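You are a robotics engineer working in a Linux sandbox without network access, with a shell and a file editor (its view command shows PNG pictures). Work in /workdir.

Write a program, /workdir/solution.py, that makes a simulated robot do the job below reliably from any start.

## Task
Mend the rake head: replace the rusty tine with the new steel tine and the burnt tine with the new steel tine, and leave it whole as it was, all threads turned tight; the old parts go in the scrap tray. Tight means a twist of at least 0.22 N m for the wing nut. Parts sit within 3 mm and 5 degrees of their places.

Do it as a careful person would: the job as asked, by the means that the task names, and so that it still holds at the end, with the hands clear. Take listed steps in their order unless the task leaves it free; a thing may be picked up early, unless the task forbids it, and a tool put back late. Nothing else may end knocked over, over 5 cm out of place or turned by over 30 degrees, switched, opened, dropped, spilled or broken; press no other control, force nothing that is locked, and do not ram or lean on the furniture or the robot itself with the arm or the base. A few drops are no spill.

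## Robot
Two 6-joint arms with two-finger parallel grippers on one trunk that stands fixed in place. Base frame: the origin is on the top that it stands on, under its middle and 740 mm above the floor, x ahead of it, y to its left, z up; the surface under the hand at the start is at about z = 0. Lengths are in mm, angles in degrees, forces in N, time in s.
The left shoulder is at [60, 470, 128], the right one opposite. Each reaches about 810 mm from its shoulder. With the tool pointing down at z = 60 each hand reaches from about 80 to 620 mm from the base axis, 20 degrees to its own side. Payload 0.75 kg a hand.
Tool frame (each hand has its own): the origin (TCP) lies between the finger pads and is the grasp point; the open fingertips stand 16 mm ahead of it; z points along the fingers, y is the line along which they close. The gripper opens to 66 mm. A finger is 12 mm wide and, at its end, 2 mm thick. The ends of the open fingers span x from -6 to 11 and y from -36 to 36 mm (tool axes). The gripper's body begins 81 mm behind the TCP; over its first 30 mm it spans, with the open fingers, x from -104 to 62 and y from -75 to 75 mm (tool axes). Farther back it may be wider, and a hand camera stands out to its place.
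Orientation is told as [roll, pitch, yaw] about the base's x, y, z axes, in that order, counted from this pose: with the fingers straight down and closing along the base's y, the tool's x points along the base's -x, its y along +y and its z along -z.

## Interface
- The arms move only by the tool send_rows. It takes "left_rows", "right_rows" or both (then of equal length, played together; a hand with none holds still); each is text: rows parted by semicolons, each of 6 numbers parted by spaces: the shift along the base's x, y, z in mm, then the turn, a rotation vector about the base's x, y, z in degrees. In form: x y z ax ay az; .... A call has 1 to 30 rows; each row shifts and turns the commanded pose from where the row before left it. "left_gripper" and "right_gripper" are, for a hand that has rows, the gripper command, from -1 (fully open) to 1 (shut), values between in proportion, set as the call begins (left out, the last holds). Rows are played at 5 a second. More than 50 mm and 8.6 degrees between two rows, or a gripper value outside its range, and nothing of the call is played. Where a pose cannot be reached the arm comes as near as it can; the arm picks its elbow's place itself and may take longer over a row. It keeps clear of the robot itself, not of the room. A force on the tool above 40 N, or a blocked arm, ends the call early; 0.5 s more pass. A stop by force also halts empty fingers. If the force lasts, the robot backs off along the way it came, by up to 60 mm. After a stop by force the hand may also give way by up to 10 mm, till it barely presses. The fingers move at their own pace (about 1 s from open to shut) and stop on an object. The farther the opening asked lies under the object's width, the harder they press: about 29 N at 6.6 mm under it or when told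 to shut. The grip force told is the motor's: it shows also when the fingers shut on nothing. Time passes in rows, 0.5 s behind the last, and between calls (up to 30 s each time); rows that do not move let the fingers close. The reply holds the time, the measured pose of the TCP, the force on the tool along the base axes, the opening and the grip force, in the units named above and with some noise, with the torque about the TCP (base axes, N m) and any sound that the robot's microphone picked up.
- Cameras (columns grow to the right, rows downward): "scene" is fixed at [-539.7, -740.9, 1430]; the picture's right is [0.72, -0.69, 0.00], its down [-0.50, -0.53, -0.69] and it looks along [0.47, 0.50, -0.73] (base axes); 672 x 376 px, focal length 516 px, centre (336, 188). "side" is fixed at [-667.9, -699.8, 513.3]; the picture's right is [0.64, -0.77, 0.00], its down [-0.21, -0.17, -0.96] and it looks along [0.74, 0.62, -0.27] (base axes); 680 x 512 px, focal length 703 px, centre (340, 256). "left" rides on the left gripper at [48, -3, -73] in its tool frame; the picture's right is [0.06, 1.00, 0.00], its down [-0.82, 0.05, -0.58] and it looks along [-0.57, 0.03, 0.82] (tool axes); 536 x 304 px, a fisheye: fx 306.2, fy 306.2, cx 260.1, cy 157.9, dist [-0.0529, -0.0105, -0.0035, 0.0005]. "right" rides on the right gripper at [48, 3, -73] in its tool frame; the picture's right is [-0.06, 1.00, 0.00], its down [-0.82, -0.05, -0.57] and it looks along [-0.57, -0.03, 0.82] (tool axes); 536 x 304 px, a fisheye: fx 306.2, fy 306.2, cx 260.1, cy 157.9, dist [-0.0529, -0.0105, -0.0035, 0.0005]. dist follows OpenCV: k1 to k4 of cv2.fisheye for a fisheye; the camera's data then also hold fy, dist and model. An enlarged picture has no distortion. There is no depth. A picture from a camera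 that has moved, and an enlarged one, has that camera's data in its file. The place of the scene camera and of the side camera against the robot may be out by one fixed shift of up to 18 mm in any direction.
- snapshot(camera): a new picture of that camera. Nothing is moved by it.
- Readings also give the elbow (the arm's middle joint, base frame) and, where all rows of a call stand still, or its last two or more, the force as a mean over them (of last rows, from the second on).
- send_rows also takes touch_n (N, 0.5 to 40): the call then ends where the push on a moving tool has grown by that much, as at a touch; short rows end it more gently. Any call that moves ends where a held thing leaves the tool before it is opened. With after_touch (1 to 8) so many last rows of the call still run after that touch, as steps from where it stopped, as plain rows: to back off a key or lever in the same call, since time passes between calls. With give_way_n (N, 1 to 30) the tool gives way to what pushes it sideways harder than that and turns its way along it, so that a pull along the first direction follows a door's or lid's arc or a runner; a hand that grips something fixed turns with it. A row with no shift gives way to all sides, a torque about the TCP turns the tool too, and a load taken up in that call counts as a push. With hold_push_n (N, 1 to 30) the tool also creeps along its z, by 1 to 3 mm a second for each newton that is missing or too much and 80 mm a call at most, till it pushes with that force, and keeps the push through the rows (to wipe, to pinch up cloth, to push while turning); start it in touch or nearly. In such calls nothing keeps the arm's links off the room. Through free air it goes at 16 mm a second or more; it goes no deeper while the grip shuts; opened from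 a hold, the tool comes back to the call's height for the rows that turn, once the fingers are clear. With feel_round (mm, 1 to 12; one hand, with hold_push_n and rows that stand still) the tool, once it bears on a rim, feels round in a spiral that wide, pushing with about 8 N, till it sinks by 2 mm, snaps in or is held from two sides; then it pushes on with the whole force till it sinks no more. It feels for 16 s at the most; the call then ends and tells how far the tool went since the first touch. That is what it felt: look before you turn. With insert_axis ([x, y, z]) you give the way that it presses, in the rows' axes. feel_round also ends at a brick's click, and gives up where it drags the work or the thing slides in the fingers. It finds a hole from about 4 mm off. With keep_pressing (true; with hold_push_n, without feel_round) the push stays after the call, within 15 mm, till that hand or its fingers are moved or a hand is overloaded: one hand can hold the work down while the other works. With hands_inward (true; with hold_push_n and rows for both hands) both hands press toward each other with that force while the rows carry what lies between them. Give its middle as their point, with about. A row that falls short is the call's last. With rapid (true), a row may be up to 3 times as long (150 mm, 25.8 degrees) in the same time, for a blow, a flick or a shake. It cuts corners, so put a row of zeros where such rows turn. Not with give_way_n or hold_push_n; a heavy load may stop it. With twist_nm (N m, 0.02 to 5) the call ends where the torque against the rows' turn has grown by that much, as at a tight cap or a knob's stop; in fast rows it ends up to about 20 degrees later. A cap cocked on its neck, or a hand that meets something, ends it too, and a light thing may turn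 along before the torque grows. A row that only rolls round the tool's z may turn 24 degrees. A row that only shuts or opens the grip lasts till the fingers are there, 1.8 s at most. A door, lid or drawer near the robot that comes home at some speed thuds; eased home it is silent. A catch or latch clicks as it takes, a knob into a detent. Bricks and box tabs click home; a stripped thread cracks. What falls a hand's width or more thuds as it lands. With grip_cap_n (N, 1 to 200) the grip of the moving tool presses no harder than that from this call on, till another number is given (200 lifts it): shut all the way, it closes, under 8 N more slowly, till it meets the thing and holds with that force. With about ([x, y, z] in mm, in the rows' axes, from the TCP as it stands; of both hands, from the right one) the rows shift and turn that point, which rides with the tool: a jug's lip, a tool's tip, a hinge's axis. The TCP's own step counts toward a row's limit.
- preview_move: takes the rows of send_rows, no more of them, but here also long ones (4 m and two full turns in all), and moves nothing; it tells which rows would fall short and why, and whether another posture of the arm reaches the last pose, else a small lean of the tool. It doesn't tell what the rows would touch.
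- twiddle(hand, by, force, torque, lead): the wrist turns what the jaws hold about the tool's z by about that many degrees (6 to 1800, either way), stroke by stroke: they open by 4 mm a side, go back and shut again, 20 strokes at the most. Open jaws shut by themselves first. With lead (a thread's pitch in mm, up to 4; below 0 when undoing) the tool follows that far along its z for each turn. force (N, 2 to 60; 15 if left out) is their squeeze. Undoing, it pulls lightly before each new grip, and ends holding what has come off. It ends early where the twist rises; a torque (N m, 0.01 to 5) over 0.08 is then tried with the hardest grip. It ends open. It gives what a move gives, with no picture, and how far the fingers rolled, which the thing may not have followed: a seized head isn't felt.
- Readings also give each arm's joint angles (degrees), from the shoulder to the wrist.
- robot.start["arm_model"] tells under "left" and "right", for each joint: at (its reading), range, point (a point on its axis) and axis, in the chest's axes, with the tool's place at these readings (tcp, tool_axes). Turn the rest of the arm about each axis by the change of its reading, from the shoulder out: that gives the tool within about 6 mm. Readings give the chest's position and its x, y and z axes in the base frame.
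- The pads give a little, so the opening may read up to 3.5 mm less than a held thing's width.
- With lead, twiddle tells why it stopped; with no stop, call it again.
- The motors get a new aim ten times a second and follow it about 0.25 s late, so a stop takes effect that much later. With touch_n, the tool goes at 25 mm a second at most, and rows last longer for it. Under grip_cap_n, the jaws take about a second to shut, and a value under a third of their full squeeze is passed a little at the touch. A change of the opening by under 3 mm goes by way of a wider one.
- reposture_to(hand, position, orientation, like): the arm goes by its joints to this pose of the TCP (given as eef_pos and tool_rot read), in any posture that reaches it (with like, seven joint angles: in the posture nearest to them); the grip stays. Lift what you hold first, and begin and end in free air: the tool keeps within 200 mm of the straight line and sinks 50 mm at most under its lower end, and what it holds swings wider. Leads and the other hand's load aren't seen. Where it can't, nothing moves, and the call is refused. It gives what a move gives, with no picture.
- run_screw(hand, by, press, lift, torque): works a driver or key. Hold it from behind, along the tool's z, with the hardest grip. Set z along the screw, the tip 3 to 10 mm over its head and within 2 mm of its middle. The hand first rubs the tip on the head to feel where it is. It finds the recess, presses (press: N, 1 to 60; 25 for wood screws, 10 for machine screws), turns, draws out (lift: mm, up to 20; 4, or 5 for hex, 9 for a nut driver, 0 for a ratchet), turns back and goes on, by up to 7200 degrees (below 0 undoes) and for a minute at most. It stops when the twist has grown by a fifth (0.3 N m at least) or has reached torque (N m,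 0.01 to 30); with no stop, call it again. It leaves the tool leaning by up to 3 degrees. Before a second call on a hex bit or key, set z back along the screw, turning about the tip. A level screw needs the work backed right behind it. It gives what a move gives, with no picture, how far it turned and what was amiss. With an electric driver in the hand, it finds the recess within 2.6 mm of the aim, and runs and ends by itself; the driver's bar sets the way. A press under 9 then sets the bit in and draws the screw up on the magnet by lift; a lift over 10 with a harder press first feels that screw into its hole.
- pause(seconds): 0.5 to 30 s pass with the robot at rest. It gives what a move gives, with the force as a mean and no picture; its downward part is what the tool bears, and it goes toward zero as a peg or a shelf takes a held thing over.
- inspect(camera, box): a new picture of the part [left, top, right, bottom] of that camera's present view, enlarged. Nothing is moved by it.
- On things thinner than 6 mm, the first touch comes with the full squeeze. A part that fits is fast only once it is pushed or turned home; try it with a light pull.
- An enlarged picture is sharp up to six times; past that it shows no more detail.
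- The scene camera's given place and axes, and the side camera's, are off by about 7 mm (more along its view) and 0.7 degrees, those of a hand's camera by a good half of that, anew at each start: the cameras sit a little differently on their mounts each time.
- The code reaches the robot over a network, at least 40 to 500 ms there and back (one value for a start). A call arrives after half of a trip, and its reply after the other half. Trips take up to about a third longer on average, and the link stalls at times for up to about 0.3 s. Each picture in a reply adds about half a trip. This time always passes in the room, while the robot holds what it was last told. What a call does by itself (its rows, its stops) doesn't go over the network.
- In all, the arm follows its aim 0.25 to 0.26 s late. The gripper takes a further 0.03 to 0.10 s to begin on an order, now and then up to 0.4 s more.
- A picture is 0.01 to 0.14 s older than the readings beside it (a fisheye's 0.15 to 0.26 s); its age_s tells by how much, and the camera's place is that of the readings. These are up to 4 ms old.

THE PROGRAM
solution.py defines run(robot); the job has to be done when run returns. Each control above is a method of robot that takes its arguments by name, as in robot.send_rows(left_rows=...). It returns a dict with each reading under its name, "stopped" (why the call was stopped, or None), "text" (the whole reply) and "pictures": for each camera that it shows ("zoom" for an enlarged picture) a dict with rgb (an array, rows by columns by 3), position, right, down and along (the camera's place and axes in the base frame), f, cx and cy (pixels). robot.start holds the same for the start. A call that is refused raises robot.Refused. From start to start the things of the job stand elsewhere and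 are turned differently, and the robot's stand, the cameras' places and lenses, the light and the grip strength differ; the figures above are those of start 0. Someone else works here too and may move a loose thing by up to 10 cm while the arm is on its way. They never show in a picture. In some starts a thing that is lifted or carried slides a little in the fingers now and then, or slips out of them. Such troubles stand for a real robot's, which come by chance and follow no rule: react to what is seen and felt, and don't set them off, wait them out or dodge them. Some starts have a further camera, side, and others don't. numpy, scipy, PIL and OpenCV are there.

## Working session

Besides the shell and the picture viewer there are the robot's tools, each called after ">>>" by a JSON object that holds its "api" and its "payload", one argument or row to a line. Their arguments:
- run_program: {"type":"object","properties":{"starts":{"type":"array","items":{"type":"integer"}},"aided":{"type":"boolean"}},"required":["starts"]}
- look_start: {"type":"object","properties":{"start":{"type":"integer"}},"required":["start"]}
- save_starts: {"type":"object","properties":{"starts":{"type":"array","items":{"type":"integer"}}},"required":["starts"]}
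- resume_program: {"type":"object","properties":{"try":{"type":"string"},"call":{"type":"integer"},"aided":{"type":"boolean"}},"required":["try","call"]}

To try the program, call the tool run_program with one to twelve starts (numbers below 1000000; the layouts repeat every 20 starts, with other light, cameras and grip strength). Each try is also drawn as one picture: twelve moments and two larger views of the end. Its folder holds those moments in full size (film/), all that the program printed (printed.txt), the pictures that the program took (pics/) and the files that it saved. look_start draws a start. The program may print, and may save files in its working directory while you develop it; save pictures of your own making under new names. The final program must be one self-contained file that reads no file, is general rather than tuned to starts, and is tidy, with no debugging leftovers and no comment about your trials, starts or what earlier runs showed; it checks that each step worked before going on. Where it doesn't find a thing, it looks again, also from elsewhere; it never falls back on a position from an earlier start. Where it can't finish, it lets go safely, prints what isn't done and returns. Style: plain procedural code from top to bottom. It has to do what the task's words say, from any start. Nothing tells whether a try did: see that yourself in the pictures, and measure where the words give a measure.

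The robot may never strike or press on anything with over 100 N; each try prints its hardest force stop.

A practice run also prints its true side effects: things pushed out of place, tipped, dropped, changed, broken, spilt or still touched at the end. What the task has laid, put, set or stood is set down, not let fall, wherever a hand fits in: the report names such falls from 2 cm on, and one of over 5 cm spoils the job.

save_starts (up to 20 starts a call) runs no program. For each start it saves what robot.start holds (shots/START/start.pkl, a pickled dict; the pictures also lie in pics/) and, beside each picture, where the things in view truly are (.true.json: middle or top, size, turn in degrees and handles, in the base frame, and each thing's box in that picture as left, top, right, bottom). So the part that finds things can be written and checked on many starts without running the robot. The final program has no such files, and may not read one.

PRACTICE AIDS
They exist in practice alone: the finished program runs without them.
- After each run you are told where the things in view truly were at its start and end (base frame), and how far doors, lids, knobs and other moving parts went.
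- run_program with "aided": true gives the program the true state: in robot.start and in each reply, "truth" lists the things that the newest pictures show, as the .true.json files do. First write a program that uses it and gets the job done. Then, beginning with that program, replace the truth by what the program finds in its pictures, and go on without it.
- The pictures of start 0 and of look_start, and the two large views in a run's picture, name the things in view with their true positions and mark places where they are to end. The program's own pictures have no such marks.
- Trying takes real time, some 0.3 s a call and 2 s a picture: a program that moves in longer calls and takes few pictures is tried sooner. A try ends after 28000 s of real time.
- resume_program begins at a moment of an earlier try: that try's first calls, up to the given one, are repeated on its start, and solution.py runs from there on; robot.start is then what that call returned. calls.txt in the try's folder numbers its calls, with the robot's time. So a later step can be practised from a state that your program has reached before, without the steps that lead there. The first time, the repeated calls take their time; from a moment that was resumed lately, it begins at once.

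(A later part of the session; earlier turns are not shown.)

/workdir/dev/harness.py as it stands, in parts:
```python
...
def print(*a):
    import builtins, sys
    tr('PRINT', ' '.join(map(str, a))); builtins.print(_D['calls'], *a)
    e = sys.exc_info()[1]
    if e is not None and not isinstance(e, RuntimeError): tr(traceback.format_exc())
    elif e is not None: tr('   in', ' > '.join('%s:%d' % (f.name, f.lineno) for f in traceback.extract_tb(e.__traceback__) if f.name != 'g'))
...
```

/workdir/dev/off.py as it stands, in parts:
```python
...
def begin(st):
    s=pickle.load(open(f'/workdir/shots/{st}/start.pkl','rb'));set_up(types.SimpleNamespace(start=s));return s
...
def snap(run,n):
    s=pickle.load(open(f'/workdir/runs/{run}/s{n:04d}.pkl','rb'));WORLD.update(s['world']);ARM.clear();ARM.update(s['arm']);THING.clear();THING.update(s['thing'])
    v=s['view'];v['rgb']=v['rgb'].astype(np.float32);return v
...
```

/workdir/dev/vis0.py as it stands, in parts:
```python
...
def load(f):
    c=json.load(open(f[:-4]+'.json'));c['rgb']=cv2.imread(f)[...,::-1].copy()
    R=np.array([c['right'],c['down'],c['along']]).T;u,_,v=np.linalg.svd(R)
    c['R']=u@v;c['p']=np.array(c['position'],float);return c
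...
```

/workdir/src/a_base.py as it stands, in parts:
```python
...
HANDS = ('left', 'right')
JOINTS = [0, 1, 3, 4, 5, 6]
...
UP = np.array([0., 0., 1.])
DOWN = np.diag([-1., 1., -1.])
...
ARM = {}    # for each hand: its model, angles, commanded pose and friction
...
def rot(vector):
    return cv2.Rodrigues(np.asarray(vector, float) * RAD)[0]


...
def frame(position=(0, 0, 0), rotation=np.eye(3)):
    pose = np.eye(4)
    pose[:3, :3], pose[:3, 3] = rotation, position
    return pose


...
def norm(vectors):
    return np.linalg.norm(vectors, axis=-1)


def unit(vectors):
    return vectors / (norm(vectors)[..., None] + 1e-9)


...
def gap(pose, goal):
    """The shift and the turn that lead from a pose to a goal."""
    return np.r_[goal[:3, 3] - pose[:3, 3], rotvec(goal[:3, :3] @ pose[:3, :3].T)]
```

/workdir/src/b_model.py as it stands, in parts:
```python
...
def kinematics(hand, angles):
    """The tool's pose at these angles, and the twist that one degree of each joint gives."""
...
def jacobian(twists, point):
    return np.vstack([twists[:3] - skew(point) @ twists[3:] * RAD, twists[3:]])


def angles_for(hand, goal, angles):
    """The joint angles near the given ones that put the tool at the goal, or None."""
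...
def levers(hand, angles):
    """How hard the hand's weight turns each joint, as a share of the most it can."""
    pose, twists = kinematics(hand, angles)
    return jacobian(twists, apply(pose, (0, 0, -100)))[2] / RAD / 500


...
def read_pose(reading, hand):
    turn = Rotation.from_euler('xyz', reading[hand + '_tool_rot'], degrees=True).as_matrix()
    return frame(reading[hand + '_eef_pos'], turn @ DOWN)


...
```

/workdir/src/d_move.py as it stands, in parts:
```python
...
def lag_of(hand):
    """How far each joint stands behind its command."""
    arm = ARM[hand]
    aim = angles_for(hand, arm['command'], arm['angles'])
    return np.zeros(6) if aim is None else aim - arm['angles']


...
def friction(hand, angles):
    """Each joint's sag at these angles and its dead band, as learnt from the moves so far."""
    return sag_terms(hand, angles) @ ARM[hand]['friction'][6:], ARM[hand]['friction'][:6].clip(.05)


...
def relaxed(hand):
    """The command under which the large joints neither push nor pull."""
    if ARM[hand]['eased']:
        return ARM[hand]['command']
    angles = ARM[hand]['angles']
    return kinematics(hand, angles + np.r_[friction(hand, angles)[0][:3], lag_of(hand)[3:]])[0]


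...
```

```bash
cd /workdir/dev; ls ../runs/016_start87 | grep -v "^[sv]0" ; cat > t22.py <<'E'
from off import *
run=sys.argv[1];h=sys.argv[2]
for n in map(int,sys.argv[3:]):
    v=snap(run,n);a=ARM[h]['angles']
    print(n,'ang',a.round(0),'lag',lag_of(h),'sag',friction(h,a)[0],'band',friction(h,a)[1]);print('    fr',ARM[h]['friction'][6:],'relaxed-read',gap(kinematics(h,a)[0],relaxed(h)))
E
python3 t22.py 016_start87 right 653 702 780 826 873 889 904; python3 - <<'E'
import pickle
L=pickle.load(open('/workdir/runs/016_start87/log.pkl','rb'))
for e in L:
    if e['n'] in (813,868,900,901): print(e['n'],e['args'],e['r']['text'][:400])
print([ (t['name'],t['centre'],t['yaw']) for t in L[0]['r']['truth'] if 'nut' in t['name']] if 'truth' in L[0]['r'] else L[0]['r'].keys())
E
```

```text
calls.txt
ck01_7.pkl
ck02_68.pkl
ck03_137.pkl
ck04_204.pkl
ck05_230.pkl
ck06_236.pkl
ck07_260.pkl
ck08_289.pkl
ck09_323.pkl
ck10_351.pkl
ck11_632.pkl
ck12_904.pkl
ck14_979.pkl
ck15_982.pkl
film
film.png
log.pkl
pics
printed.txt
solution.py
trace.txt
653 ang [ 61.  38.  41.   4. 101. -92.] lag [-0.06 -2.34  3.38 -1.32 -2.38 -0.57] sag [-0.24 -2.09  2.27  0.53 -1.15 -1.15] band [0.11 0.66 0.05 0.32 0.06 0.3 ]
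    fr [-0.24 -0.16 -0.11  0.56  1.24 -1.    0.    1.17  1.19 -0.22  0.01  0.   -9.42] relaxed-read [ 6.02 -2.86  7.35  1.31 -2.21 -0.05]
702 ang [ 62.  38.  37.   1. 103. -60.] lag [-0.47 -1.6   3.31  0.47 -1.97  0.45] sag [ 0.01 -1.75  2.   -0.36 -1.32  0.81] band [0.24 0.79 0.07 0.45 0.07 0.33]
    fr [ 0.01  0.32 -0.27 -0.35  0.85  0.86  0.    1.19  1.22 -0.25  0.14  0.   -7.64] relaxed-read [-1.51  0.88  5.95  1.73 -0.38 -0.37]
780 ang [ 62.  34.  53.   2.  90. -90.] lag [ 0.   -2.61  4.8   0.05 -5.63 -0.44] sag [ 0.2  -2.64  5.1  -0.53 -5.65  0.5 ] band [0.19 0.71 0.19 0.43 0.09 0.38]
    fr [  0.2   -1.2    1.93  -0.52  -1.99   0.61   0.     1.21   1.12  -0.49   0.19   0.   -18.45] relaxed-read [-1.18  1.89 -2.41  2.8  -1.49  0.47]
826 ang [ 62.  36.  51.   1.  91. -93.] lag [ 0.29 -3.82  5.17 -1.12 -4.34  1.02] sag [ 0.4  -2.63  4.11 -0.89 -4.24  0.87] band [0.17 0.69 0.24 0.45 0.1  0.34]
    fr [  0.4   -1.04   0.58  -0.89  -0.34   0.95   0.     1.21   1.14  -0.5    0.17   0.   -19.14] relaxed-read [ 0.37  0.32  2.83  2.03 -2.26 -0.72]
873 ang [  62.   39.   37.    1.  103. -143.] lag [-0.34 -6.41  9.93 -0.05 -7.31  0.63] sag [ 0.2  -4.9   7.48 -0.58 -6.34  1.15] band [0.17 0.7  0.16 0.27 0.07 0.28]
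    fr [  0.2   -1.5    0.32  -0.56  -0.64   1.25   0.     1.21   1.13  -0.51   0.18   0.   -20.25] relaxed-read [-0.71  2.31  7.17  4.17 -2.19 -0.57]
889 ang [ 62.  36.  50.   2.  93. -89.] lag [ 0.26 -2.95  5.59 -1.08 -4.98  0.82] sag [ 0.74 -2.87  4.75 -1.23 -4.39  1.73] band [0.15 0.75 0.05 0.22 0.05 0.26]
    fr [  0.74  -1.16   0.77  -1.22  -0.18   1.85   0.     1.21   1.12  -0.53   0.08   0.   -20.25] relaxed-read [-2.39  1.93  1.59  2.25 -2.35 -0.23]
904 ang [ 62.  33.  54.   1.  91. -29.] lag [-0.09 -1.79  1.35  0.27 -1.1   0.02] sag [ 0.76 -2.88  5.1  -1.15 -4.48  1.75] band [0.16 0.74 0.05 0.2  0.08 0.28]
    fr [  0.76  -1.29   0.96  -1.15  -0.     1.82   0.     1.21   1.11  -0.54   0.08   0.   -22.14] relaxed-read [-13.72  -9.45  -1.23  -0.86   0.76   0.73]
813 {'right_rows': '-12.882 -11.188 0.120 -1.422 0.790 0.644'} clock: 1459.8
left_eef_pos: [247.9, 320.3, 290.8]
left_tool_rot: [1.5, -0.7, -2.9]
left_force: [1.5, -0.6, 1.8]
left_wrist_torque: [0.02, 0.06, 0.02]
left_gripper_width: 65.5
left_grasp_force: 0.0
left_joint angles: [39.8, -21.1, 0.0, 99.3, -1.6, 102.1, 36.5]
left_elbow: [19.9, 504.0, 429.0]
right_eef_pos: [306.4, -8.3, 152.6]
right_tool_rot: [5.5, 1.3, -25.1]
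right_force: [19.0, 32.8, 3.3]
right_
868 {'right_rows': '-11.830 -3.535 2.667 -0.543 0.286 0.968'} clock: 1547.6
left_eef_pos: [244.4, 316.9, 288.5]
left_tool_rot: [1.8, -0.4, -4.3]
left_force: [1.3, -0.7, 3.2]
left_wrist_torque: [-0.03, 0.01, 0.1]
left_gripper_width: 65.5
left_grasp_force: 0.1
left_joint angles: [41.1, -21.0, 0.0, 99.7, -1.7, 102.1, 36.4]
left_elbow: [21.1, 504.0, 429.1]
right_eef_pos: [307.4, -7.9, 151.4]
right_tool_rot: [3.2, -0.8, -33.3]
right_force: [12.4, 19.3, 2.7]
right
900 {'right_rows': '0.000 0.000 0.000 0.000 0.000 0.000; 0.000 0.000 0.000 -0.059 0.175 -2.994', 'right_gripper': 1.0} clock: 1609.4
left_eef_pos: [243.1, 316.8, 287.2]
left_tool_rot: [1.9, -0.2, -4.7]
left_force: [-0.7, 0.0, -0.1]
left_wrist_torque: [0.0, -0.03, 0.0]
left_gripper_width: 65.5
left_grasp_force: 0.0
left_joint angles: [41.3, -21.1, 0.0, 100.1, -1.7, 102.1, 36.3]
left_elbow: [21.1, 504.0, 429.1]
right_eef_pos: [306.8, -5.6, 150.7]
right_tool_rot: [1.0, -3.1, 91.4]
right_force: [0.5, -0.6, -1.2]
right
901 {'right_rows': '-14.644 -10.936 -1.013 -1.724 0.939 0.845'} clock: 1610.6
left_eef_pos: [243.1, 316.8, 287.2]
left_tool_rot: [1.9, -0.2, -4.7]
left_force: [-0.3, 0.5, 0.7]
left_wrist_torque: [0.02, -0.01, -0.03]
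left_gripper_width: 65.5
left_grasp_force: 0.1
left_joint angles: [41.3, -21.1, 0.0, 100.1, -1.7, 102.1, 36.3]
left_elbow: [21.1, 504.0, 429.1]
right_eef_pos: [305.2, -6.8, 151.2]
right_tool_rot: [0.2, -4.1, 90.8]
right_force: [-2.9, -6.3, -3.3]
ri
[('wing nut', [310.0, 310.0, 144.0], -90.0), ('wing nut', [310.0, 150.0, 144.0], -90.0), ('wing nut', [310.0, -10.0, 144.0], -90.0)]
```

```bash
cd /workdir/dev; cat > t23.py <<'E'
from off import *
out=[]
for run in sys.argv[1:]:
    L=pickle.load(open(f'/workdir/runs/{run}/log.pkl','rb'))
    st=int(run.split('start')[1])%20;s=begin(st)
    for hand in HANDS:
        cmd=None;prev=None;since=0
        for e in L:
            r=e['r'];rows=e['args'].get(hand+'_rows')
            if hand+'_tool_rot' not in r: continue
            P=read_pose(r,hand)
            if cmd is None: cmd=frame(P[:3,3]+UP*3,DOWN)
            q=angles_for(hand,P,np.array(r[hand+'_joint angles'])[JOINTS])
            if rows:
                for row in rows.split(';'):
                    v=np.array(row.split(),float);cmd=frame(cmd[:3,3]+v[:3],rot(v[3:])@cmd[:3,:3])
                since+=1
                if r['stopped'] or 'out of reach' in r['text']: cmd=P;since=0
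                elif q is not None and prev is not None:
                    a=angles_for(hand,cmd,q)
                    out.append(dict(run=run,hand=hand,n=e['n'],q=q,qr=np.array(r[hand+'_joint angles'])[JOINTS],dq=q-prev,lag=None if a is None else a-q,P=P,cmd=cmd,free=bool(e.get('follow',{}).get(hand,{}).get('free')),since=since,clock=r['clock'],grip=r[hand+'_grasp_force'],F=r[hand+'_force']))
            if q is not None: prev=q
pickle.dump(out,open('lags.pkl','wb'))
print(len(out))
E
python3 t23.py 016_start80 016_start84 016_start87 016_start106; cat > t24.py <<'E'
from off import *
D=pickle.load(open('lags.pkl','rb'));begin(0)
for run,hand in ((sys.argv[1],sys.argv[2]),):
  for d in D:
    if d['run']==run and d['hand']==hand and d['free'] and norm(d['dq'])>float(sys.argv[3]):
        g=gap(d['P'],d['cmd']);rad=unit((d['P'][:3,3]-ARM[hand]['points'][0])*[1,1,0]);tan=np.cross(UP,rad);R=np.array([rad,tan,UP])
        print('%4d s%3d'%(d['n'],d['since']),'q',d['q'].round(0),'dq',np.sign(d['dq'])*(abs(d['dq'])>1),'pos',(R@g[:3]).round(1),'rot',(R@g[3:]).round(1),'lag',None if d['lag'] is None else d['lag'].round(1))
E
python3 t24.py 016_start87 right 8
```

```text
2623
   3 s  1 q [ 54.  -9.  85.   0. 104.  54.] dq [ 1.  1. -1.  0. -1.  1.] pos [4.4 1.2 6.7] rot [-0.4 -1.4 -0.4] lag [ 0.5  0.2 -1.6 -0.4 -0.1  0.8]
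   6 s  2 q [ 64.  10.  60.   0. 110.  64.] dq [ 1.  1. -1. -0.  1.  1.] pos [0.4 0.7 6.5] rot [-0.3 -1.3 -0.4] lag [ 0.3 -0.4 -0.7 -0.4 -0.2  0.6]
   8 s  3 q [62. 36. 43.  1. 99. 59.] dq [-1.  1. -1.  1. -1. -1.] pos [ 1.9 -2.2  9.2] rot [-0.2 -1.6 -0.3] lag [-0.2 -0.6 -0.6 -0.2 -0.3  0.1]
  11 s  5 q [61. 35. 53.  2. 91. 58.] dq [-0. -0.  1.  0. -1. -0.] pos [-0.5 -2.  17. ] rot [ 0.2 -2.1 -0.4] lag [-0.3 -1.9  0.2  0.2 -0.3  0.1]
  61 s 49 q [ 81.   3. 121.   3.  55.  19.] dq [ 1. -1.  1.  0. -1.  1.] pos [2.1 0.9 1.6] rot [-0.  -0.4 -0.1] lag [ 0.2 -0.  -0.3 -0.  -0.   0.3]
  69 s 55 q [ 31. -21. 101.   2. 100.  30.] dq [-1. -1. -1.  0.  1.  1.] pos [-0.6  2.2  4.6] rot [ 0.1 -1.3 -0.3] lag [ 0.4 -0.8 -0.2  0.1 -0.4  0.7]
 207 s 56 q [ 61.  36.  44.   2.  98. -30.] dq [ 1.  1. -1.  0. -1. -1.] pos [ 0.8  3.1 11.3] rot [ 0.  -1.6  0. ] lag [ 0.3 -1.  -0.4  0.1 -0.3  0.3]
 231 s 71 q [ 33. -22. 100.   2. 101.  32.] dq [-1. -1. -1.  0.  1.  1.] pos [ 1.5 -1.7  3.7] rot [ 0.1 -1.1 -0.7] lag [-0.5 -0.3 -0.5  0.1 -0.3  0.2]
 235 s 72 q [ 67.  31.  40.   2. 107.  65.] dq [ 1.  1. -1.  0.  1.  1.] pos [-2.3  1.5  6.9] rot [ 0.1 -1.3 -0.4] lag [ 0.1 -1.7  1.5  0.1 -1.2  0.5]
 237 s 73 q [ 54. -10.  88.   2.  99.  52.] dq [-1. -1.  1. -0. -1. -1.] pos [-4.7 -2.5  3.5] rot [-0.  -1.  -0.4] lag [-0.5 -1.4  0.8 -0.  -0.4 -0.1]
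 239 s 74 q [ 62.  39.  50.  21.  57. -36.] dq [ 1.  1. -1.  1. -1. -1.] pos [ 0.4  1.4 13.4] rot [-0.  -1.9 -0.1] lag [ 0.1 -1.4  0.7  0.3 -1.2 -0.2]
 241 s 75 q [ 62.  39.  55.  22.  51. -38.] dq [ 0. -0.  1.  0. -1. -1.] pos [ 0.3  3.1 26.6] rot [-0.1 -2.7  0. ] lag [ 0.3 -2.2 -0.1  0.1 -0.5  0.1]
 251 s 83 q [ 43.   6.  98.   1.  74. -49.] dq [-1. -1.  1. -1.  1. -1.] pos [-3.2 -0.4  2.3] rot [-0.1 -0.4 -0.5] lag [-0.  -1.   0.8 -0.1 -0.3  0.5]
 253 s 84 q [ 43.   8. 104.   1.  66. -49.] dq [-0.  1.  1.  0. -1. -0.] pos [-1.   0.4  1.3] rot [ 0.2 -0.3 -0.7] lag [-0.  -0.5  0.4  0.2 -0.3  0.6]
 259 s 90 q [46. -1. 96.  2. 83. 43.] dq [-1. -1. -1. -0.  1.  1.] pos [-0.1 -2.2 11.8] rot [-0.  -2.3 -0.9] lag [-0.4 -1.7 -0.2  0.  -0.5  0.5]
 261 s 91 q [ 33. -22. 100.   2. 100.  30.] dq [-1. -1.  1.  0.  1. -1.] pos [-2.9 -3.   4.9] rot [-0.2 -1.3 -0.3] lag [-0.6 -1.1 -0.  -0.2 -0.1 -0.4]
 291 s 92 q [53. -7. 87.  2. 99. 50.] dq [ 1.  1. -1. -0. -0.  1.] pos [-0.   0.6  6.3] rot [ 0.  -1.  -0.3] lag [ 0.1 -0.4 -0.7  0.1  0.2  0.4]
 293 s 93 q [ 61.  35.  50.  10.  77. -32.] dq [ 1.  1. -1.  1. -1. -1.] pos [ 0.8  1.3 11.9] rot [ 0.  -1.6  0.1] lag [ 0.1 -1.1 -0.1  0.1 -0.5 -0. ]
 311 s107 q [54. -7. 87.  1. 99. 52.] dq [-1. -1.  1. -1.  1.  1.] pos [-7.2 -3.   6.1] rot [-0.1 -1.3 -0.9] lag [-0.5 -2.   1.  -0.  -0.3  0.3]
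 314 s108 q [ 43.  -9. 113.   2.  74. -50.] dq [-1. -1.  1.  0. -1. -1.] pos [-1.4 -0.9  0.4] rot [-0.1 -0.6 -0.4] lag [-0.1 -0.6  0.6 -0.1 -0.5  0.3]
 316 s109 q [ 43.  -6. 118.   2.  67. -49.] dq [ 0.  1.  1. -0. -1.  0.] pos [-0.6  1.7  0.4] rot [ 0.1 -0.6 -0.3] lag [ 0.2 -0.5  0.5  0.1 -0.5  0.5]
 322 s115 q [ 52.  -7. 104.   2.  81.  49.] dq [-1. -1. -1.  0.  1.  1.] pos [ 0.5 -1.4 11.4] rot [-0.1 -2.1 -0.9] lag [-0.2 -1.5 -0.5 -0.1 -0.1  0.7]
 324 s116 q [ 33. -23. 102.   1. 100.  31.] dq [-1. -1. -1. -0.  1. -1.] pos [-0.7 -3.2  8.2] rot [-0.2 -2.  -0.4] lag [-0.7 -1.1 -0.7 -0.1 -0.2 -0.3]
 354 s117 q [ 68.   3. 119.   2.  56. -25.] dq [ 1.  1.  1.  0. -1. -1.] pos [ 4.6 -0.2  4.7] rot [ 0.  -1.  -0.1] lag [-0.  -0.3 -0.7  0.   0.   0.1]
 634 s102 q [ 83.   2. 119.   1.  56.  21.] dq [ 1. -1.  1. -1. -1.  1.] pos [-2.8  0.3 -7.6] rot [ 0.7  1.1 -0.1] lag [-0.3  1.   0.4  0.8 -0.3 -0.7]
 652 s117 q [ 60.  38.  41.   4. 101. -92.] dq [-1.  1. -1.  1.  1. -1.] pos [-0.9 -2.2  3.7] rot [-1.5 -1.4  0.2] lag [ 0.3 -1.8  2.5 -1.5 -2.1 -0.3]
 654 s118 q [ 61.  35.  47.   2.  95. -92.] dq [ 0. -1.  1. -1. -1. -0.] pos [-4.7  0.4 12.8] rot [-1.4 -2.1  0.2] lag [ 0.6 -3.1  2.9 -1.4 -1.9  0.2]
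 701 s 24 q [ 61.  37.  39.   2. 102. -60.] dq [-0.  1. -1.  1.  1. -1.] pos [-0.5 -1.5 -2.3] rot [ 0.3 -0.2 -0.8] lag [-0.3 -0.7  1.7  0.2 -1.2  0.5]
 703 s 25 q [ 61.  37.  41.   1. 100.   0.] dq [-0. -0.  1. -0. -1.  1.] pos [-1.9  0.8  5.4] rot [ 1.2 -2.1 -1.1] lag [-0.4 -2.8  3.9  1.2 -3.2  0.9]
 709 s 31 q [61. 35. 51.  2. 92. -0.] dq [-0. -1.  1.  1. -1. -0.] pos [-2.2 -1.1  8. ] rot [ 1.2 -1.6 -1. ] lag [-0.6 -2.1  2.2  1.2 -1.7  0.5]
 751 s 25 q [ 60.  42.  31.   3. 109. -88.] dq [-0.  0.  1. -0. -1. -1.] pos [-2.4  2.2  9.4] rot [-0.4 -4.3 -0. ] lag [ 0.4 -6.3  9.6 -0.4 -7.6 -0. ]
 753 s 26 q [ 61.  36.  42.   3. 100. -29.] dq [ 0. -1.  1.  0. -1.  1.] pos [-2.4  0.9  9.2] rot [-1.8 -2.9 -0.8] lag [ 0.8 -3.7  4.8 -1.9 -4.   1.1]
 756 s 29 q [ 61.  36.  50.   2.  93. -29.] dq [ 0. -0.  1. -0. -1.  0.] pos [-2.1  3.   6. ] rot [-1.7 -3.  -0.3] lag [ 1.  -3.5  4.9 -1.8 -4.4  1.1]
 817 s 25 q [  61.   38.   39.    2.  102. -153.] dq [ 0.  1. -1. -1.  0. -1.] pos [-3.1  2.6  7. ] rot [ 0.3 -3.9 -0.1] lag [ 0.2 -5.4  8.3  0.3 -6.8  0. ]
 819 s 26 q [ 62.  35.  48.   3.  95. -94.] dq [ 0. -1.  1.  0. -1.  1.] pos [-1.7  0.1  7.3] rot [-1.2 -3.  -0.9] lag [ 0.5 -3.4  4.5 -1.3 -4.2  1.1]
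 872 s 25 q [  62.   39.   37.    1.  103. -144.] dq [-0.  0.  0. -0. -0. -1.] pos [-5.9 -0.4  7.9] rot [-0.1 -4.  -1. ] lag [-0.  -6.6 10.3 -0.1 -7.7  0.9]
 874 s 26 q [ 61.  35.  46.   3.  96. -86.] dq [-0. -1.  1.  1. -1.  1.] pos [-3.6 -1.2  7.2] rot [-1.3 -3.  -1.7] lag [ 0.4 -4.   5.6 -1.5 -4.7  1.7]
 879 s 31 q [ 61.  35.  52.   2.  91. -85.] dq [ 0. -0.  1. -0. -1.  0.] pos [-3.7  3.9  7.7] rot [-1.3 -2.7 -1.3] lag [ 1.  -3.5  4.7 -1.4 -3.9  2.1]
 905 s  3 q [ 35. -24. 103.  -1.  98.  33.] dq [-1. -1.  1. -1.  1.  1.] pos [-5.7 -1.1 -8.7] rot [ 1.4 -0.3 -0.6] lag [-1.5 -1.5  2.9  1.5 -1.6 -0.7]
 967 s 10 q [ 34. -23. 103.   1.  99.  32.] dq [-1.  1. -1.  1.  0. -1.] pos [-0.6 -1.3 -8. ] rot [ 1.2 -0.5 -0.1] lag [-1.4 -0.7  2.1  1.2 -1.9 -1.1]
```

```bash
cd /workdir/dev; cat > t25.py <<'E'
from off import *
from scipy.optimize import least_squares
D=pickle.load(open('lags.pkl','rb'))
for run in sys.argv[1:]:
  L=pickle.load(open(f'/workdir/runs/{run}/log.pkl','rb'));begin(int(run.split('start')[1])%20)
  for hand in HANDS:
    stops=[e['n'] for e in L if e['r'].get('stopped') and hand+'_rows' in e['args']]
    R=[d for d in D if d['run']==run and d['hand']==hand and d['free'] and d['lag'] is not None]
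    first=stops[0] if stops else 1e9
    pre=[d for d in R if d['n']<first]
    co=[];res=[]
    def row(d,j): return [np.sign(d['dq'][j]),1,levers(hand,d['q'])[j]]
    for j in range(6):
        S=[d for d in pre if .12<abs(d['dq'][j])<6]
        A=np.array([row(d,j) for d in S]);y=np.array([d['lag'][j] for d in S])
        c=np.linalg.solve(A.T@A+np.diag([0,1e-3,1e-2]),A.T@y);co.append(c);res.append((y-A@c).std())
    print(run,hand,'stops',stops,'\n band',np.array(co)[:,0],'sag',np.array(co)[:,1],'lever',np.array(co)[:,2],'res',np.array(res))
    for a,b in zip(stops,stops[1:]+[1e9]):
        S=[d for d in R if a<d['n']<b]
        if len(S)<5: continue
        def f(x):
            out=[]
            for d in S:
                q=angles_for(hand,frame(d['cmd'][:3,3]+x[:3],d['cmd'][:3,:3]@rot(x[3:])),d['q'])
                if q is None: q=d['q']+5
                out+=[(q[j]-d['q'][j]-co[j]@row(d,j))/res[j] for j in range(6) if .12<abs(d['dq'][j])<6]
            return np.array(out)
        s=least_squares(f,np.zeros(6),diff_step=None,x_scale=[3,3,3,1,1,1],loss='soft_l1',jac=lambda x:np.column_stack([(f(x+e*.3)-f(x-e*.3))/.6 for e in np.eye(6)]))
        e=L[a-1];assert e['n']==a;P=read_pose(e['r'],hand);q=angles_for(hand,P,np.array(e['r'][hand+'_joint angles'])[JOINTS])
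        sag=np.array([co[j][1]+co[j][2]*levers(hand,q)[j] for j in range(6)])
        real=frame(P[:3,3]+s.x[:3],P[:3,:3]@rot(s.x[3:]))
        prev=[d for d in D if d['run']==run and d['hand']==hand and d['n']<a][-1]
        print('  stop',a,e['r']['stopped'][30:60],'n',len(S),'rms %.1f'%s.fun.std(),'\n    real-read',gap(P,real).round(1),'joint',(angles_for(hand,real,q)-q).round(2),'\n    sag      ',gap(P,kinematics(hand,q+sag)[0]).round(1),'joint',sag.round(2))
E
python3 t25.py 016_start87 016_start84 016_start106 016_start80
```

```text
016_start87 left stops [468] 
 band [ 1.08 -0.01  2.72  0.15 -0.21  0.6 ] sag [ 16.08 -22.19 -39.32  -0.36   2.81  15.78] lever [  0.   -29.55 -62.13  -0.13   4.43  -0.01] res [2.87 4.94 5.12 0.36 1.69 2.76]
  stop 468 the force on the tool passed i n 80 rms 0.8 
    real-read [-58.  -37.7  19.   -0.7  -1.4   2.4] joint [15.53 -4.73  0.54 -2.12  3.62 18.22] 
    sag       [-57.8 -51.7  37.6  -4.9  -2.8  -0.4] joint [16.08 -5.83 -1.79 -0.36  2.73 15.78]
016_start87 right stops [468, 675, 724, 790, 845, 896, 901] 
 band [ 0.21  0.65 -0.03  0.1   0.01  0.23] sag [ 0.03 -0.19  1.12 -0.06 -0.38  0.38] lever [ 0.    1.3   1.32 -0.05  0.88  0.  ] res [0.09 0.58 0.58 0.19 0.37 0.27]
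  stop 468 the force on the tool passed i n 84 rms 1.5 
    real-read [ 1.1  0.7  8.9  1.4 -0.3 -0.7] joint [-0.21 -0.79 -0.31  0.36 -0.23  0.52] 
    sag       [-0.4 -0.7 12.2  1.4 -0.8 -0.3] joint [ 0.03 -1.52  0.31 -0.06 -0.4   0.38]
  stop 675  the torque grew by the amount n 18 rms 0.7 
    real-read [ 0.6  0.2 11.5  1.  -0.8  0.6] joint [ 0.01 -0.94 -0.55 -0.15  0.21 -0.6 ] 
    sag       [-0.3 -0.5 12.5  1.4 -0.8 -0.4] joint [ 0.03 -1.54  0.31 -0.06 -0.39  0.38]
  stop 724 : the torque grew by the amoun n 25 rms 0.7 
    real-read [-0.4 -0.9 11.1  1.6 -1.  -0.1] joint [ 0.01 -1.95  1.29 -0.07 -1.22  0.02] 
    sag       [-0.4 -0.6 12.5  1.4 -0.8 -0.4] joint [ 0.03 -1.55  0.33 -0.06 -0.39  0.38]
  stop 790  the torque grew by the amount n 21 rms 0.8 
    real-read [-1.1  0.1 12.4  1.3 -0.6  0.2] joint [ 0.06 -1.33 -0.02  0.12 -0.07 -0.13] 
    sag       [-0.3 -0.4 12.5  1.4 -0.8 -0.4] joint [ 0.03 -1.53  0.3  -0.06 -0.4   0.38]
  stop 845 : the torque grew by the amoun n 19 rms 0.9 
    real-read [ 2.7  1.2 14.7  0.7 -1.   0.7] joint [-0.   -0.32 -2.2  -0.51  1.37 -0.74] 
    sag       [-0.3 -0.4 12.5  1.4 -0.8 -0.4] joint [ 0.03 -1.53  0.31 -0.06 -0.4   0.38]
016_start84 left stops [] 
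 band [-2.55  0.15 -3.48  0.2  -0.63  2.37] sag [-14.19   6.84  -7.69   0.69  -3.3  -10.94] lever [  0.    39.46 -66.31  -5.36 183.87  -0.05] res [ 8.68  2.36 12.06  0.51  3.72  6.72]
016_start84 right stops [] 
 band [-0.06  0.67  0.2   0.2   0.09  0.3 ] sag [ 0.38  0.72 -0.76  0.18 -0.7   0.02] lever [ 0.    1.62 -0.59  1.69 -3.37 -0.  ] res [0.59 0.22 0.32 0.41 0.54 0.3 ]
016_start106 left stops [] 
 band [-5.87 -0.35  0.08  0.03 -1.26 -0.8 ] sag [-11.44  -0.99   5.66   0.28  -2.16  -9.95] lever [  0.    24.7  -23.79  -2.67  56.63   0.16] res [12.36  3.51 10.22  0.33  5.56 10.26]
016_start106 right stops [] 
 band [0.31 0.6  0.38 0.08 0.09 0.24] sag [-0.01  0.16 -0.26 -0.07 -0.42 -0.07] lever [ 0.    1.32 -0.01 -1.67  1.98 -0.  ] res [0.19 0.18 0.3  0.16 0.25 0.2 ]
016_start80 left stops [] 
 band [ 0.36  0.15 -0.24  0.17 -0.39  0.52] sag [  2.91 -11.29  -9.25  -0.12   1.72   3.18] lever [  0.    -0.06 -29.42   3.97   4.87  -0.01] res [7.25 1.69 2.44 0.36 2.94 4.5 ]
016_start80 right stops [] 
 band [0.24 0.78 0.46 0.06 0.18 0.24] sag [ 0.02  0.99 -0.91 -0.06 -0.89  0.28] lever [ 0.    2.01 -2.17  1.99  2.18  0.  ] res [0.24 0.26 0.49 0.14 0.33 0.16]
```

```bash
cd /workdir/dev; python3 - <<'E'
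s=open('t23.py').read()
s=s.replace("        cmd=None;prev=None;since=0\n","        n0=int(sorted(glob.glob(f'/workdir/runs/{run}/s0*.pkl'))[0][-8:-4]);snap(run,n0);cmd=ARM[hand]['command'];prev=None;since=0\n")
s=s.replace("            if hand+'_tool_rot' not in r: continue\n","            if hand+'_tool_rot' not in r or e['n']<=n0: continue\n")
open('t23.py','w').write(s)
E
python3 t23.py 016_start80 016_start84 016_start87 016_start106; python3 t25.py 016_start87 016_start84 016_start106 016_start80 | cut -c1-200; python3 - <<'E'
import pickle,glob,numpy as np
L=pickle.load(open('/workdir/runs/016_start87/log.pkl','rb'));print(L[467]['r']['stopped'])
for f in sorted(glob.glob('/workdir/runs/01[0-6]*/log.pkl')):
    L=pickle.load(open(f,'rb'))
    print(f.split('/')[3],[round(float(np.median([e['r'][h+'_grasp_force'] for e in L if e['r'].get(h+'_grasp_force',0)>8] or [0])),1) for h in ('left','right')],end='; ')
E
```

```text
2619
016_start87 left stops [468] 
 band [0.13 0.33 0.07 0.15 0.07 0.36] sag [-0.13  0.56 -0.34  0.19 -0.36 -0.33] lever [ 0.    1.91 -0.67  0.38 -0.51  0.  ] res [0.29 0.33 0.33 0.25 0.21 0.33]
  stop 468 the force on the tool passed i n 80 rms 1.1 
    real-read [ 6.9  2.3  3.4 -0.4 -1.2  0.6] joint [-0.96 -0.11 -0.46 -0.33 -0.7  -0.3 ] 
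    sag       [ 0.5 -0.3  2.2 -0.6 -0.5 -0.2] joint [-0.13 -0.5   0.06  0.18 -0.36 -0.33]
016_start87 right stops [468, 675, 724, 790, 845, 896, 901] 
 band [ 0.21  0.65 -0.1   0.1   0.01  0.23] sag [-0.   -0.18  1.45 -0.05 -0.39  0.35] lever [ 0.    1.3   1.77 -0.18  0.7   0.  ] res [0.09 0.58 0.52 0.18 0.37 0.27]
  stop 468 the force on the tool passed i n 84 rms 1.6 
    real-read [ 0.9  0.4  8.8  1.4 -0.3 -0.7] joint [-0.21 -0.88 -0.15  0.36 -0.29  0.53] 
    sag       [-0.3 -1.  11.9  1.4 -0.7 -0.3] joint [-0.   -1.52  0.37 -0.05 -0.39  0.35]
  stop 675  the torque grew by the amount n 18 rms 0.8 
    real-read [ 0.6 -0.2 11.5  1.  -0.8  0.6] joint [-0.01 -1.03 -0.4  -0.16  0.15 -0.59] 
    sag       [-0.2 -0.8 12.1  1.3 -0.8 -0.4] joint [-0.   -1.53  0.37 -0.05 -0.39  0.35]
  stop 724 : the torque grew by the amoun n 25 rms 0.8 
    real-read [-0.4 -1.2 11.1  1.6 -1.  -0.1] joint [-0.   -2.05  1.46 -0.07 -1.29  0.03] 
    sag       [-0.2 -0.8 12.1  1.3 -0.8 -0.4] joint [-0.   -1.55  0.39 -0.05 -0.39  0.35]
  stop 790  the torque grew by the amount n 21 rms 0.9 
    real-read [-1.2 -0.4 12.1  1.3 -0.6  0.2] joint [ 0.04 -1.48  0.28  0.15 -0.24 -0.14] 
    sag       [-0.1 -0.7 12.2  1.3 -0.8 -0.4] joint [-0.   -1.53  0.35 -0.05 -0.4   0.35]
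  stop 845 : the torque grew by the amoun n 19 rms 1.0 
    real-read [ 2.5  0.7 14.4  0.8 -1.   0.7] joint [-0.03 -0.52 -1.8  -0.45  1.13 -0.75] 
    sag       [-0.1 -0.7 12.2  1.4 -0.8 -0.4] joint [-0.   -1.53  0.36 -0.05 -0.4   0.35]
016_start84 left stops [] 
 band [-0.07  0.54 -0.08  0.26  0.1   0.3 ] sag [ 0.38  1.93 -3.04  0.38 -1.83  0.29] lever [  0.     3.26  -6.52 -10.87  -7.55  -0.  ] res [0.66 0.36 0.58 0.44 0.65 0.27]
016_start84 right stops [] 
 band [-0.06  0.67  0.19  0.2   0.09  0.3 ] sag [ 0.37  0.76 -0.87  0.18 -0.75  0.01] lever [ 0.    1.72 -0.93  1.7  -3.25 -0.  ] res [0.6  0.22 0.31 0.41 0.53 0.3 ]
016_start106 left stops [] 
 band [ 0.19  0.42  0.18  0.05 -0.01  0.33] sag [-0.18  1.18 -0.52  0.14 -0.98  0.12] lever [ 0.    2.28 -1.55  0.42  6.57  0.01] res [0.22 0.33 0.62 0.14 0.35 0.33]
016_start106 right stops [] 
 band [0.31 0.6  0.4  0.08 0.1  0.24] sag [-0.02  0.13 -0.31 -0.07 -0.44 -0.08] lever [ 0.    1.38 -0.3  -1.69  2.06 -0.  ] res [0.18 0.18 0.31 0.16 0.26 0.2 ]
016_start80 left stops [] 
 band [0.22 0.36 0.43 0.12 0.03 0.16] sag [ 0.13  0.42 -0.49  0.04 -0.75  0.27] lever [ 0.    1.28 -0.44  1.06 -0.46  0.  ] res [0.26 0.31 0.27 0.17 0.21 0.29]
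016_start80 right stops [] 
 band [0.2  0.78 0.43 0.07 0.19 0.22] sag [ 0.07  1.09 -0.48 -0.07 -0.76  0.3 ] lever [ 0.    1.9  -0.92  1.85  1.49  0.  ] res [0.19 0.26 0.51 0.14 0.32 0.15]
stopped in row 5 (left hand): the force on the tool passed its limit at 40 N (the readings are from after the stop); the commanded pose is now the measured one
010_start0 [0.0, 28.8]; 011_start0 [28.9, 29.0]; 011_start4 [32.9, 32.8]; 011_start5 [0.0, 0.0]; 011_start7 [0.0, 32.8]; 012_start20 [32.9, 0.0]; 012_start21 [32.9, 0.0]; 012_start22 [33.0, 0.0]; 012_start23 [32.8, 0.0]; 012_start24 [30.2, 0.0]; 012_start25 [29.1, 0.0]; 012_start26 [31.9, 0.0]; 012_start27 [32.7, 0.0]; 012_start28 [32.6, 0.0]; 012_start29 [32.9, 0.0]; 012_start31 [26.0, 0.0]; 012_start34 [32.9, 0.0]; 013_start20 [33.0, 33.0]; 013_start24 [0.0, 29.9]; 013_start27 [32.9, 32.9]; 013_start31 [32.9, 33.0]; 014_start40 [31.0, 30.9]; 014_start44 [22.5, 30.0]; 014_start47 [32.9, 32.9]; 014_start51 [24.9, 24.9]; 015_start60 [32.9, 0.0]; 015_start65 [33.1, 0.0]; 016_start106 [32.9, 33.0]; 016_start80 [29.9, 29.9]; 016_start84 [33.0, 33.0]; 016_start87 [33.0, 32.9]; 
```

```bash
cd /workdir/dev; python3 - <<'E'
from off import *
for st in range(20):
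    s=pickle.load(open(f'/workdir/shots/{st}/start.pkl','rb'))
    print(st,*[(s[h+'_eef_pos'],s[h+'_tool_rot']) for h in HANDS])
E
cat > t26.py <<'E'
from off import *
from scipy.optimize import least_squares
D=pickle.load(open('lags.pkl','rb'))
for run in sys.argv[1:]:
  L=pickle.load(open(f'/workdir/runs/{run}/log.pkl','rb'));snap(run,int(sorted(glob.glob(f'/workdir/runs/{run}/s0*.pkl'))[0][-8:-4]))
  for hand in HANDS:
    stops=[e['n'] for e in L if e['r'].get('stopped') and hand+'_rows' in e['args']]
    first=stops[0] if stops else 1e9
    pre=[d for d in D if d['run']==run and d['hand']==hand and d['free'] and d['lag'] is not None and d['n']<first]
    A=[];y=[]
    for d in pre:
        P,tw=kinematics(hand,d['q']+d['lag']/2);Ji=np.linalg.inv(jacobian(tw,P[:3,3]));off=Ji[:,3:]@P[:3,:2]
        for j in range(6):
            if .12<abs(d['dq'][j])<6:
                e=np.eye(6)[j];A.append(np.r_[e*np.sign(d['dq'][j]),e,e*levers(hand,d['q'])[j],off[j],Ji[j,:3]]);y.append(d['lag'][j])
    A=np.array(A);y=np.array(y);pri=np.array([1]*6+[.1,.5,.5,.1,.5,.3]+[.01,1,1,.3,.5,.01]+[3,3,10,10,10])
    c=np.linalg.solve(A.T@A/.04+np.diag(1/pri**2),A.T@y/.04)
    print(run,hand,'band',c[:6],'sag',c[6:12],'lever',c[12:18],'\n      tool-frame offset',c[18:20],'pos',c[20:],'res %.2f'%(y-A@c).std())
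E
python3 t26.py 016_start87 016_start84 016_start106 016_start80; for s in 80 84 87 106; do head -3 ../runs/016_start$s/calls.txt | cut -c1-200; done
```

```text
0 ([287.6, 206.8, 298.2], [0.8, 0.8, -0.2]) ([275.7, -83.2, 296.5], [-1.1, 0.6, 0.4])
1 ([287.5, 206.7, 298.0], [0.8, 0.8, -0.2]) ([284.6, -48.8, 296.4], [-0.5, 0.3, 0.5])
2 ([260.6, 125.4, 297.5], [1.0, 0.6, -0.3]) ([277.6, -75.9, 296.2], [-1.1, 0.7, 0.4])
3 ([296.1, 194.8, 298.0], [0.8, 0.7, -0.2]) ([270.8, -99.0, 297.0], [-1.0, 0.6, 0.3])
4 ([281.1, 67.0, 296.3], [1.1, 0.6, -0.4]) ([307.8, -174.8, 297.8], [-0.8, 0.7, 0.3])
5 ([306.1, 179.2, 297.2], [1.0, 0.8, -0.1]) ([396.3, -468.3, 289.3], [-0.1, 1.1, 0.0])
6 ([276.3, 86.7, 296.8], [1.0, 0.6, -0.3]) ([396.3, -472.1, 289.8], [0.1, 1.1, -0.1])
7 ([337.2, 299.2, 298.2], [0.7, 0.9, -0.2]) ([283.1, -53.5, 296.1], [-1.1, 0.6, 0.4])
8 ([257.1, 133.1, 297.5], [1.0, 0.5, -0.2]) ([278.9, -71.1, 296.4], [-1.1, 0.6, 0.5])
9 ([292.6, 199.8, 297.5], [0.9, 0.7, -0.3]) ([271.1, -98.3, 296.6], [-1.1, 0.7, 0.4])
10 ([312.0, 167.1, 297.2], [0.9, 0.8, -0.3]) ([274.5, -88.9, 296.9], [-1.0, 0.6, 0.5])
11 ([283.7, 56.6, 296.1], [1.1, 0.6, -0.4]) ([289.9, -202.8, 298.3], [-0.8, 0.7, 0.2])
12 ([304.2, 181.2, 297.2], [0.9, 0.8, -0.3]) ([274.5, -87.5, 296.5], [-1.0, 0.6, 0.5])
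13 ([306.0, 178.3, 297.5], [0.9, 0.7, -0.2]) ([274.2, -88.5, 296.3], [-1.1, 0.6, 0.4])
14 ([399.0, 420.7, 297.7], [0.3, 1.2, 0.0]) ([396.4, -469.0, 290.5], [0.0, 1.1, -0.1])
15 ([310.6, 170.1, 297.1], [0.9, 0.8, -0.1]) ([281.7, -60.2, 296.0], [-1.1, 0.7, 0.4])
16 ([305.6, 179.5, 297.9], [0.8, 0.7, -0.2]) ([277.8, -76.8, 296.3], [-1.1, 0.7, 0.4])
17 ([289.1, 205.0, 297.9], [0.8, 0.7, -0.2]) ([396.2, -469.3, 289.8], [-0.2, 1.2, -0.1])
18 ([287.7, 207.1, 298.4], [0.8, 0.7, -0.1]) ([300.4, -470.3, 323.9], [0.1, 0.9, 0.1])
19 ([269.8, 105.6, 296.9], [1.0, 0.6, -0.2]) ([396.5, -469.6, 289.9], [-0.1, 1.2, 0.2])
016_start87 left band [0.1  0.34 0.17 0.14 0.08 0.36] sag [-0.07  0.62 -0.42  0.07 -0.24 -0.24] lever [0.   1.57 0.06 0.01 0.05 0.  ] 
      tool-frame offset [ 0.05 -0.12] pos [-1.37  1.02 -0.38] res 0.26
016_start87 right band [ 0.2   0.61 -0.03  0.1   0.03  0.22] sag [ 0.   -0.34  0.9   0.07  0.08  0.37] lever [ 0.    0.89  2.07 -0.04 -0.11 -0.  ] 
      tool-frame offset [ 0.19 -0.06] pos [ 0.15 -0.83 -1.09] res 0.35
016_start84 left band [-0.09  0.54 -0.06  0.24  0.13  0.31] sag [-0.14  1.98 -0.43  0.11 -1.46 -0.17] lever [ 0.    3.01 -0.91 -0.4  -2.05 -0.  ] 
      tool-frame offset [ 0.23 -0.31] pos [-4.46 -2.14 -1.14] res 0.49
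016_start84 right band [-0.04  0.66  0.16  0.2   0.06  0.31] sag [ 0.27  0.27 -0.16  0.31 -0.02 -0.07] lever [ 0.    1.49  0.99  0.03 -0.07  0.  ] 
      tool-frame offset [0.22 0.05] pos [ 0.49  0.81 -4.5 ] res 0.38
016_start106 left band [0.24 0.37 0.2  0.05 0.01 0.32] sag [-0.    0.53  0.1  -0.01  0.01  0.26] lever [ 0.    1.44  1.44 -0.01  0.14  0.  ] 
      tool-frame offset [ 0.13 -0.17] pos [-0.31  0.9  -4.9 ] res 0.22
016_start106 right band [0.31 0.6  0.35 0.1  0.06 0.24] sag [-0.11  0.33 -0.09 -0.06 -0.39 -0.17] lever [ 0.    1.27  0.52  0.1   0.06 -0.  ] 
      tool-frame offset [ 0.04 -0.18] pos [-1.23 -0.56  0.69] res 0.19
016_start80 left band [0.2  0.35 0.41 0.11 0.04 0.16] sag [ 0.03  0.29 -0.14  0.02 -0.25  0.19] lever [ 0.    1.44  0.37  0.01 -0.01 -0.  ] 
      tool-frame offset [-0.14 -0.07] pos [ 0.55 -1.43 -2.14] res 0.23
016_start80 right band [0.22 0.76 0.37 0.06 0.12 0.22] sag [-0.07  0.05 -0.12  0.06  0.08  0.19] lever [ 0.    1.11  0.78  0.03 -0.18 -0.  ] 
      tool-frame offset [ 0.18 -0.15] pos [ 0.12  1.13 -5.33] res 0.23
1 1.5 s send_rows
2 1.8 s snapshot
3 8.2 s send_rows
1 2.0 s send_rows
2 2.1 s snapshot
3 7.9 s send_rows
1 1.6 s send_rows
2 1.7 s snapshot
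3 9.3 s send_rows
1 1.9 s send_rows
2 2.2 s snapshot
3 9.4 s send_rows
```

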